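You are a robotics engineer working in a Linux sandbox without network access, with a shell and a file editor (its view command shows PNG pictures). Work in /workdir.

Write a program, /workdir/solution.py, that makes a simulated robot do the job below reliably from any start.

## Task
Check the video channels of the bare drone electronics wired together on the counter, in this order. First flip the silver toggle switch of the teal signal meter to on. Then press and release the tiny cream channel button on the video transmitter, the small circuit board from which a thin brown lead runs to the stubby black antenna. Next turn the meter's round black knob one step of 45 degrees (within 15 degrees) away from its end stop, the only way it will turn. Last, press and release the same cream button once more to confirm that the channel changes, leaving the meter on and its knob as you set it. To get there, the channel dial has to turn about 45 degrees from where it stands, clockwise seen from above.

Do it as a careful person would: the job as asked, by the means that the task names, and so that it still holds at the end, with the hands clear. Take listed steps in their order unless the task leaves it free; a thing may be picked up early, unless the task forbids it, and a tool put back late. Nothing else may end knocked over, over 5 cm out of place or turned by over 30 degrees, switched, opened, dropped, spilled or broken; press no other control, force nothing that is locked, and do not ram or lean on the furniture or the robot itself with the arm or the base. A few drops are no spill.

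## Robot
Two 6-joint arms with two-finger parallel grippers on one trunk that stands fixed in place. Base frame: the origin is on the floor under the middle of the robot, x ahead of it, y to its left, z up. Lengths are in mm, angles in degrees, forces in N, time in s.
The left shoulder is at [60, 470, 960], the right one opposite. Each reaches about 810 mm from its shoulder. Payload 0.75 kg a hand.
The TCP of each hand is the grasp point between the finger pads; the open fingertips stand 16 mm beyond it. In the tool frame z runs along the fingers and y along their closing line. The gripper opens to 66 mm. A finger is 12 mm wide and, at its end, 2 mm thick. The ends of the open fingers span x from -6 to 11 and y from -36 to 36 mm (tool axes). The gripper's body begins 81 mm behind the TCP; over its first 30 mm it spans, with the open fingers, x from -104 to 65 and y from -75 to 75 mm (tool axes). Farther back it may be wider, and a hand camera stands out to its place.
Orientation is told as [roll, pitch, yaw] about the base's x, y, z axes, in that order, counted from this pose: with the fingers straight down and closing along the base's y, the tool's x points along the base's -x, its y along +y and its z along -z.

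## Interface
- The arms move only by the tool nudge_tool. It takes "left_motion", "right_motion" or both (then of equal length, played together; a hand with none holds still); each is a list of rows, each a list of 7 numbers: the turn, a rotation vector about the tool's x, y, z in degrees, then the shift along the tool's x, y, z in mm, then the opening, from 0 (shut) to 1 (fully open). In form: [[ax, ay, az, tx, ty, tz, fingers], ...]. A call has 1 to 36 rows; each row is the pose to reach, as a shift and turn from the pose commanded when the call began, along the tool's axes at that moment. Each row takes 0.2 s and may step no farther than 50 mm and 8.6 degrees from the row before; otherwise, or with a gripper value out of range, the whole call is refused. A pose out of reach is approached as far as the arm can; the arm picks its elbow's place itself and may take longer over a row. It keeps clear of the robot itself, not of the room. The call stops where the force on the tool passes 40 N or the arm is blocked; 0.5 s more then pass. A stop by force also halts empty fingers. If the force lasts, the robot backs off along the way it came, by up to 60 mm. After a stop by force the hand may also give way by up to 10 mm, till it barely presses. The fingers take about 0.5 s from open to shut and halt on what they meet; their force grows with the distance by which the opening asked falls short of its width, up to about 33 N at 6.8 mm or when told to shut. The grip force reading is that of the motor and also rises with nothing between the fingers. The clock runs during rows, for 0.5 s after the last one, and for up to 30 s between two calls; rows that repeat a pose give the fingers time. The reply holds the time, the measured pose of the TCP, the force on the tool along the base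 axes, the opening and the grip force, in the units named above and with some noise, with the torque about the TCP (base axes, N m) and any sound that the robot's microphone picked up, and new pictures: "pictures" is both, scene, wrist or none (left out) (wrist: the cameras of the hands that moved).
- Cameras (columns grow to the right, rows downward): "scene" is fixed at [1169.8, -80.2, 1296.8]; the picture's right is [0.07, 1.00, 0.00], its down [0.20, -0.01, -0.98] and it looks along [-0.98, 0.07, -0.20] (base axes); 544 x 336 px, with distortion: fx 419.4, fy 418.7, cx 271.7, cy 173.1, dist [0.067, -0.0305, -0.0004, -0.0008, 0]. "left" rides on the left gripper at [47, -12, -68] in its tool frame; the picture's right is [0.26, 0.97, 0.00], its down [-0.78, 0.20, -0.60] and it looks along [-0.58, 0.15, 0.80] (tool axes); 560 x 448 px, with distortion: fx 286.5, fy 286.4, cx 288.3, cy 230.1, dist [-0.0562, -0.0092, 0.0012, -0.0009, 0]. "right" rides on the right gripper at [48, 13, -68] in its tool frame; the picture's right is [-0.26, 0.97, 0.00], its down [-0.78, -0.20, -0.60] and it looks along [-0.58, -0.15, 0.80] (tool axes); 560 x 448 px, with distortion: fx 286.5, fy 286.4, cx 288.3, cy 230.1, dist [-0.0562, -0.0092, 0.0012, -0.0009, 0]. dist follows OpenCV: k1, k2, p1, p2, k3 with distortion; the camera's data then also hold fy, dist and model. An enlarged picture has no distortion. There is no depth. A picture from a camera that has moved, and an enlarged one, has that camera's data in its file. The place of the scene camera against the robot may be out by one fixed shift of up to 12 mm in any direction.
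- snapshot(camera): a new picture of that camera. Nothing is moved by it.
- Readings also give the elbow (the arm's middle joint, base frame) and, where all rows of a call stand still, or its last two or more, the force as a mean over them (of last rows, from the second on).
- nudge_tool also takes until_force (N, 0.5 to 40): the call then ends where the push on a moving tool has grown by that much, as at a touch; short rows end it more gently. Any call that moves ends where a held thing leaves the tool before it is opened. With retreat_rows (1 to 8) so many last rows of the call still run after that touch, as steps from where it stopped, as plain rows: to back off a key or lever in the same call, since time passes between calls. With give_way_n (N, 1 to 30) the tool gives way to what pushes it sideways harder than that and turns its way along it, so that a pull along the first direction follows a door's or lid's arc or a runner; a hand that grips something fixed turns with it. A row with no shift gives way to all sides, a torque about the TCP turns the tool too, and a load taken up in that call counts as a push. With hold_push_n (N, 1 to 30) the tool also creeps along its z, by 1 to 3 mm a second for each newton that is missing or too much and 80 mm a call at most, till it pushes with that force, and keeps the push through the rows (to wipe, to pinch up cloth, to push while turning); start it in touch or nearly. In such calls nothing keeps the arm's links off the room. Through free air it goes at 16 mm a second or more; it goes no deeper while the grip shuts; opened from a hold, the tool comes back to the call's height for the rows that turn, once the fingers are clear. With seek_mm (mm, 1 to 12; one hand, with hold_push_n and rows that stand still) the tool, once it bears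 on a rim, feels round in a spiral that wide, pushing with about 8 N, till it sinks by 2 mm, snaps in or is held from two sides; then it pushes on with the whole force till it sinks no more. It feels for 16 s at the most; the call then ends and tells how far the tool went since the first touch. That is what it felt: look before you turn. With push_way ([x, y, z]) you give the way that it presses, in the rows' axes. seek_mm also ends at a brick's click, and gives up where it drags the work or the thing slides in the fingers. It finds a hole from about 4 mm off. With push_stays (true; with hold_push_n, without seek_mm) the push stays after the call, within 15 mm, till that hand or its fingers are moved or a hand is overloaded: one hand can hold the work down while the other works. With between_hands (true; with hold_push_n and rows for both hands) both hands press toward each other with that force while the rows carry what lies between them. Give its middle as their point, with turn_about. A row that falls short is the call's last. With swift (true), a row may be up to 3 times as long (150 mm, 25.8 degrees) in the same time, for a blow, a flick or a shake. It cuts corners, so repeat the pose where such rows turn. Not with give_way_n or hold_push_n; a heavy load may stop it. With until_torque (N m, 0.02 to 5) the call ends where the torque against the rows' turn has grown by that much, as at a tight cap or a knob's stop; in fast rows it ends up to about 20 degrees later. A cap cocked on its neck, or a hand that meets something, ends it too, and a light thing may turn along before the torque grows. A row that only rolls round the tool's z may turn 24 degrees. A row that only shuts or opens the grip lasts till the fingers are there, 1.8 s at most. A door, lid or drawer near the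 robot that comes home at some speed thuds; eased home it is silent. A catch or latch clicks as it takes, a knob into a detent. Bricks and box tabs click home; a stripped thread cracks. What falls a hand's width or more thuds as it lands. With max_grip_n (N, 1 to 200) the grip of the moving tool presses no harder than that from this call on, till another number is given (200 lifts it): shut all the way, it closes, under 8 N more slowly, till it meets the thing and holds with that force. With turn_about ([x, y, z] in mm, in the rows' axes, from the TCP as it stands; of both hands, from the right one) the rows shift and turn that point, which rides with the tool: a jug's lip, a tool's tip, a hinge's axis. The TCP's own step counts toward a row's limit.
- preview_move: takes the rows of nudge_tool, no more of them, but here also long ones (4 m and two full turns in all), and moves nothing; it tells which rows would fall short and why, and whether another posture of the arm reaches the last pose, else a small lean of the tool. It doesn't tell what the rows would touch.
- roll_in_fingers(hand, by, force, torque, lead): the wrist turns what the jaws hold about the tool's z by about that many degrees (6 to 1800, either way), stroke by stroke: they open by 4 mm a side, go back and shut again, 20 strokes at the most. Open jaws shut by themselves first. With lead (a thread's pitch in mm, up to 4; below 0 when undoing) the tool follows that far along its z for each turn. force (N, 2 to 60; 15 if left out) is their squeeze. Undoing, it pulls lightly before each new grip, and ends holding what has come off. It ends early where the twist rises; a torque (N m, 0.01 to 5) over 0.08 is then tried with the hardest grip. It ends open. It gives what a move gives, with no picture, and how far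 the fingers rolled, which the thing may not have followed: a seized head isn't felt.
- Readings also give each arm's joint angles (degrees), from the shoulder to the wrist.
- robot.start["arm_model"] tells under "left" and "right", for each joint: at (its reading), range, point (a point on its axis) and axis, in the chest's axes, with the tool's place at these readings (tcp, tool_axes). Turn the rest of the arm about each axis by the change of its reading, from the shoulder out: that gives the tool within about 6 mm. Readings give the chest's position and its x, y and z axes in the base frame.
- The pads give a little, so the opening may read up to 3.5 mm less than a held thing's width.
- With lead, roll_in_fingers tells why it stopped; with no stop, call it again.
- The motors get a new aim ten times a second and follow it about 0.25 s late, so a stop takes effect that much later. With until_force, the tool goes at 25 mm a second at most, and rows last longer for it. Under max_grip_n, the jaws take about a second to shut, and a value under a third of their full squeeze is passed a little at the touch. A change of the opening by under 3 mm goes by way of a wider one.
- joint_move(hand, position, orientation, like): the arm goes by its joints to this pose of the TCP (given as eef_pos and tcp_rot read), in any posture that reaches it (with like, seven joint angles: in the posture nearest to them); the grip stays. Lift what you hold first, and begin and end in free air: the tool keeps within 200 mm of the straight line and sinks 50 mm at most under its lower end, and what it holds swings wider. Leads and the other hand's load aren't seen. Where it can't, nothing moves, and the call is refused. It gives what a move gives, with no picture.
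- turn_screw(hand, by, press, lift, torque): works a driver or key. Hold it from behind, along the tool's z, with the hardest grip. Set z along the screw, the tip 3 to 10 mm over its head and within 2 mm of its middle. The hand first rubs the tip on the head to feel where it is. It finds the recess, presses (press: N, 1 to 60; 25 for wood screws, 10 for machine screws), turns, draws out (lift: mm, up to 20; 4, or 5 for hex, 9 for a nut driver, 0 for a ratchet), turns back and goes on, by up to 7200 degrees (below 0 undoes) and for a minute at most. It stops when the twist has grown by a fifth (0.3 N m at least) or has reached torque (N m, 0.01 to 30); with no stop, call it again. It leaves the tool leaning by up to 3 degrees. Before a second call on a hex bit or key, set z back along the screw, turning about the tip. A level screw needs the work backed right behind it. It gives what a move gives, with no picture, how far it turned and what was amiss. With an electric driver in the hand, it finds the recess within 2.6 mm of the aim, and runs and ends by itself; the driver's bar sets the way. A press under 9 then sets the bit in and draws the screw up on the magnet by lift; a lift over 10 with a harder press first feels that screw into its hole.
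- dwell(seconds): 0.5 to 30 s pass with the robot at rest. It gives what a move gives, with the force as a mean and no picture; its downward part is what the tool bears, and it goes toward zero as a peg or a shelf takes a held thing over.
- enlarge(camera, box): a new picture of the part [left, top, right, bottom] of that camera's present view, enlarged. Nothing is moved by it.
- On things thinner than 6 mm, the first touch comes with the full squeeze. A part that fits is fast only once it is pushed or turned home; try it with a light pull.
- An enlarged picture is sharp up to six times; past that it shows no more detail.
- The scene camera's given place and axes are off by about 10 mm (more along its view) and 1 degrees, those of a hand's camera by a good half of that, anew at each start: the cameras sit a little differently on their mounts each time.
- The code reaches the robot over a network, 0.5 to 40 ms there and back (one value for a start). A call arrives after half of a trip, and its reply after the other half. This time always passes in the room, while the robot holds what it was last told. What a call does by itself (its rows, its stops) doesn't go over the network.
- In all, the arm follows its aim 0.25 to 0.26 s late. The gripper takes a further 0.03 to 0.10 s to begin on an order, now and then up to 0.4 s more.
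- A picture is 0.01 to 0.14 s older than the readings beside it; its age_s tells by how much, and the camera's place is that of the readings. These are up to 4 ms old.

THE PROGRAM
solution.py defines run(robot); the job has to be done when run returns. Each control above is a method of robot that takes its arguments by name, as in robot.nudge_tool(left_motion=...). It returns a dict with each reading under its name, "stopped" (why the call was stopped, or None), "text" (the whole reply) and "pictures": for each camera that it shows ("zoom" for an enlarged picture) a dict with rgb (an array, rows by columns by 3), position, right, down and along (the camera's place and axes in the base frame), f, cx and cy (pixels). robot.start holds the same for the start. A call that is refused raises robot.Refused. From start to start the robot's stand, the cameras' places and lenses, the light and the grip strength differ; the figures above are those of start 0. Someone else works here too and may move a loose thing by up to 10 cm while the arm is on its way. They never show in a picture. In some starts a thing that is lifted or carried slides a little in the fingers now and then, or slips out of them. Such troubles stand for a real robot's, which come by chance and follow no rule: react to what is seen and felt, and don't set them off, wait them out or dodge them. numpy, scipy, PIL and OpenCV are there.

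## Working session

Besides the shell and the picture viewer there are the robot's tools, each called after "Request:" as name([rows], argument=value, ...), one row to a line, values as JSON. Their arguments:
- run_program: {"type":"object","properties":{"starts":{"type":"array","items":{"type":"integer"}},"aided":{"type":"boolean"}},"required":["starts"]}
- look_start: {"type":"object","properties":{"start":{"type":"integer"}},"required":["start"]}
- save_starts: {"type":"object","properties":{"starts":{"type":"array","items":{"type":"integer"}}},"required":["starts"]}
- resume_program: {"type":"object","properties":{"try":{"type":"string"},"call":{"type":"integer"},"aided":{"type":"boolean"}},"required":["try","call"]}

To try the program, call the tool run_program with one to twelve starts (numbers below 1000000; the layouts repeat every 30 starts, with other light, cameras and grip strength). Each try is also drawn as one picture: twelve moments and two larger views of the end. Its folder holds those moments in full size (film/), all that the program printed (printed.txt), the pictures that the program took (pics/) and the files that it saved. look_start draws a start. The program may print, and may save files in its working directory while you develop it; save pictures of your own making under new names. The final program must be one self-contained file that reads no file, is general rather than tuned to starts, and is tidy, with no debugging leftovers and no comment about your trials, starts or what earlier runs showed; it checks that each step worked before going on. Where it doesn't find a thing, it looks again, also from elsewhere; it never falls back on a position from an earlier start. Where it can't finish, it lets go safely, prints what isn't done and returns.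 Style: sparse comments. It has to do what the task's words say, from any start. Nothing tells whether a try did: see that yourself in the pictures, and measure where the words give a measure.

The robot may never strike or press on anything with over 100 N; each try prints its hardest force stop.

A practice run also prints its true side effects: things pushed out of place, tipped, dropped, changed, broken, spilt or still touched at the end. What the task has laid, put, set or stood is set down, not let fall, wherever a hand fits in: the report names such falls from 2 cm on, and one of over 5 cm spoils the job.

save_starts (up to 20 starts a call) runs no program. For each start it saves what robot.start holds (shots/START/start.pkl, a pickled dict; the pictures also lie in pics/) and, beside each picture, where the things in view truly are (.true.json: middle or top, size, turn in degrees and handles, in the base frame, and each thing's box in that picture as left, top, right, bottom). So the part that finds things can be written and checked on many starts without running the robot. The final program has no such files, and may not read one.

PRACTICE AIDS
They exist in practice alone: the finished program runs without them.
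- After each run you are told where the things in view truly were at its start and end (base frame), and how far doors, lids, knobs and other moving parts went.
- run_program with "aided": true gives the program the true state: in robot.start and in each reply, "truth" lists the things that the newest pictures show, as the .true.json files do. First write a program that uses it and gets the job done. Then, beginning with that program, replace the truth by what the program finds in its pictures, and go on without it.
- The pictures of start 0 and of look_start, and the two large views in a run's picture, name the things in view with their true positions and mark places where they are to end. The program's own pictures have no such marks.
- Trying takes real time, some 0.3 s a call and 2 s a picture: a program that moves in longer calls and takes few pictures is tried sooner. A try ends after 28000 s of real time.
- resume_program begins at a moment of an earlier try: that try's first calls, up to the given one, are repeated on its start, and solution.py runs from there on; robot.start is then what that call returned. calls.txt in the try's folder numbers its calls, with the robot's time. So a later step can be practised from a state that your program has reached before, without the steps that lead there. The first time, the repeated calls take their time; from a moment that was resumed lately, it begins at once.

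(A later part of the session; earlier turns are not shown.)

View /workdir/v27.png

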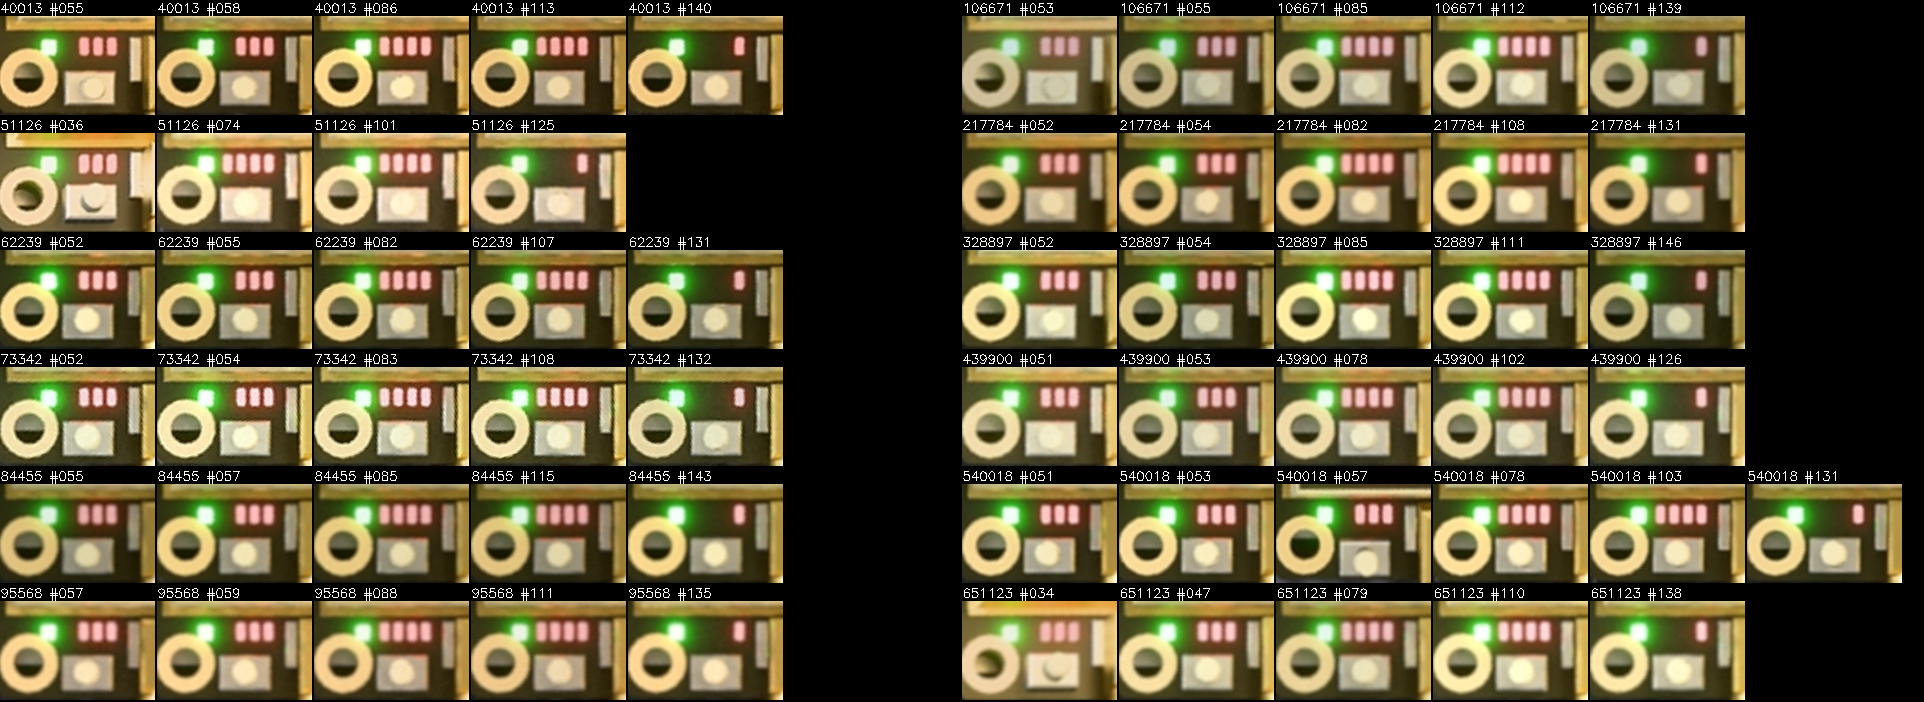

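View /workdir/runs/027_start651123/film.png

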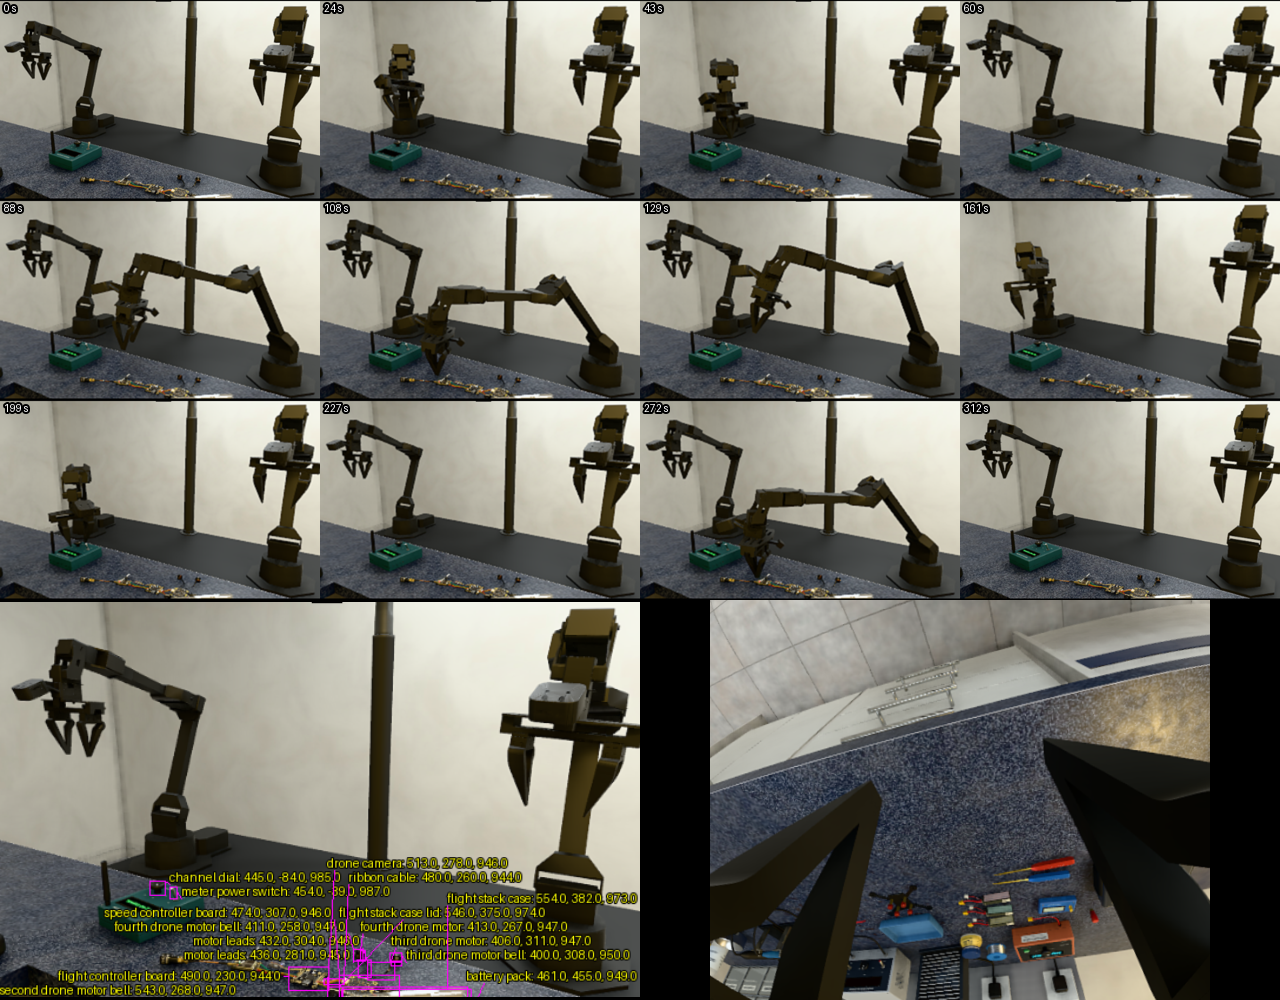

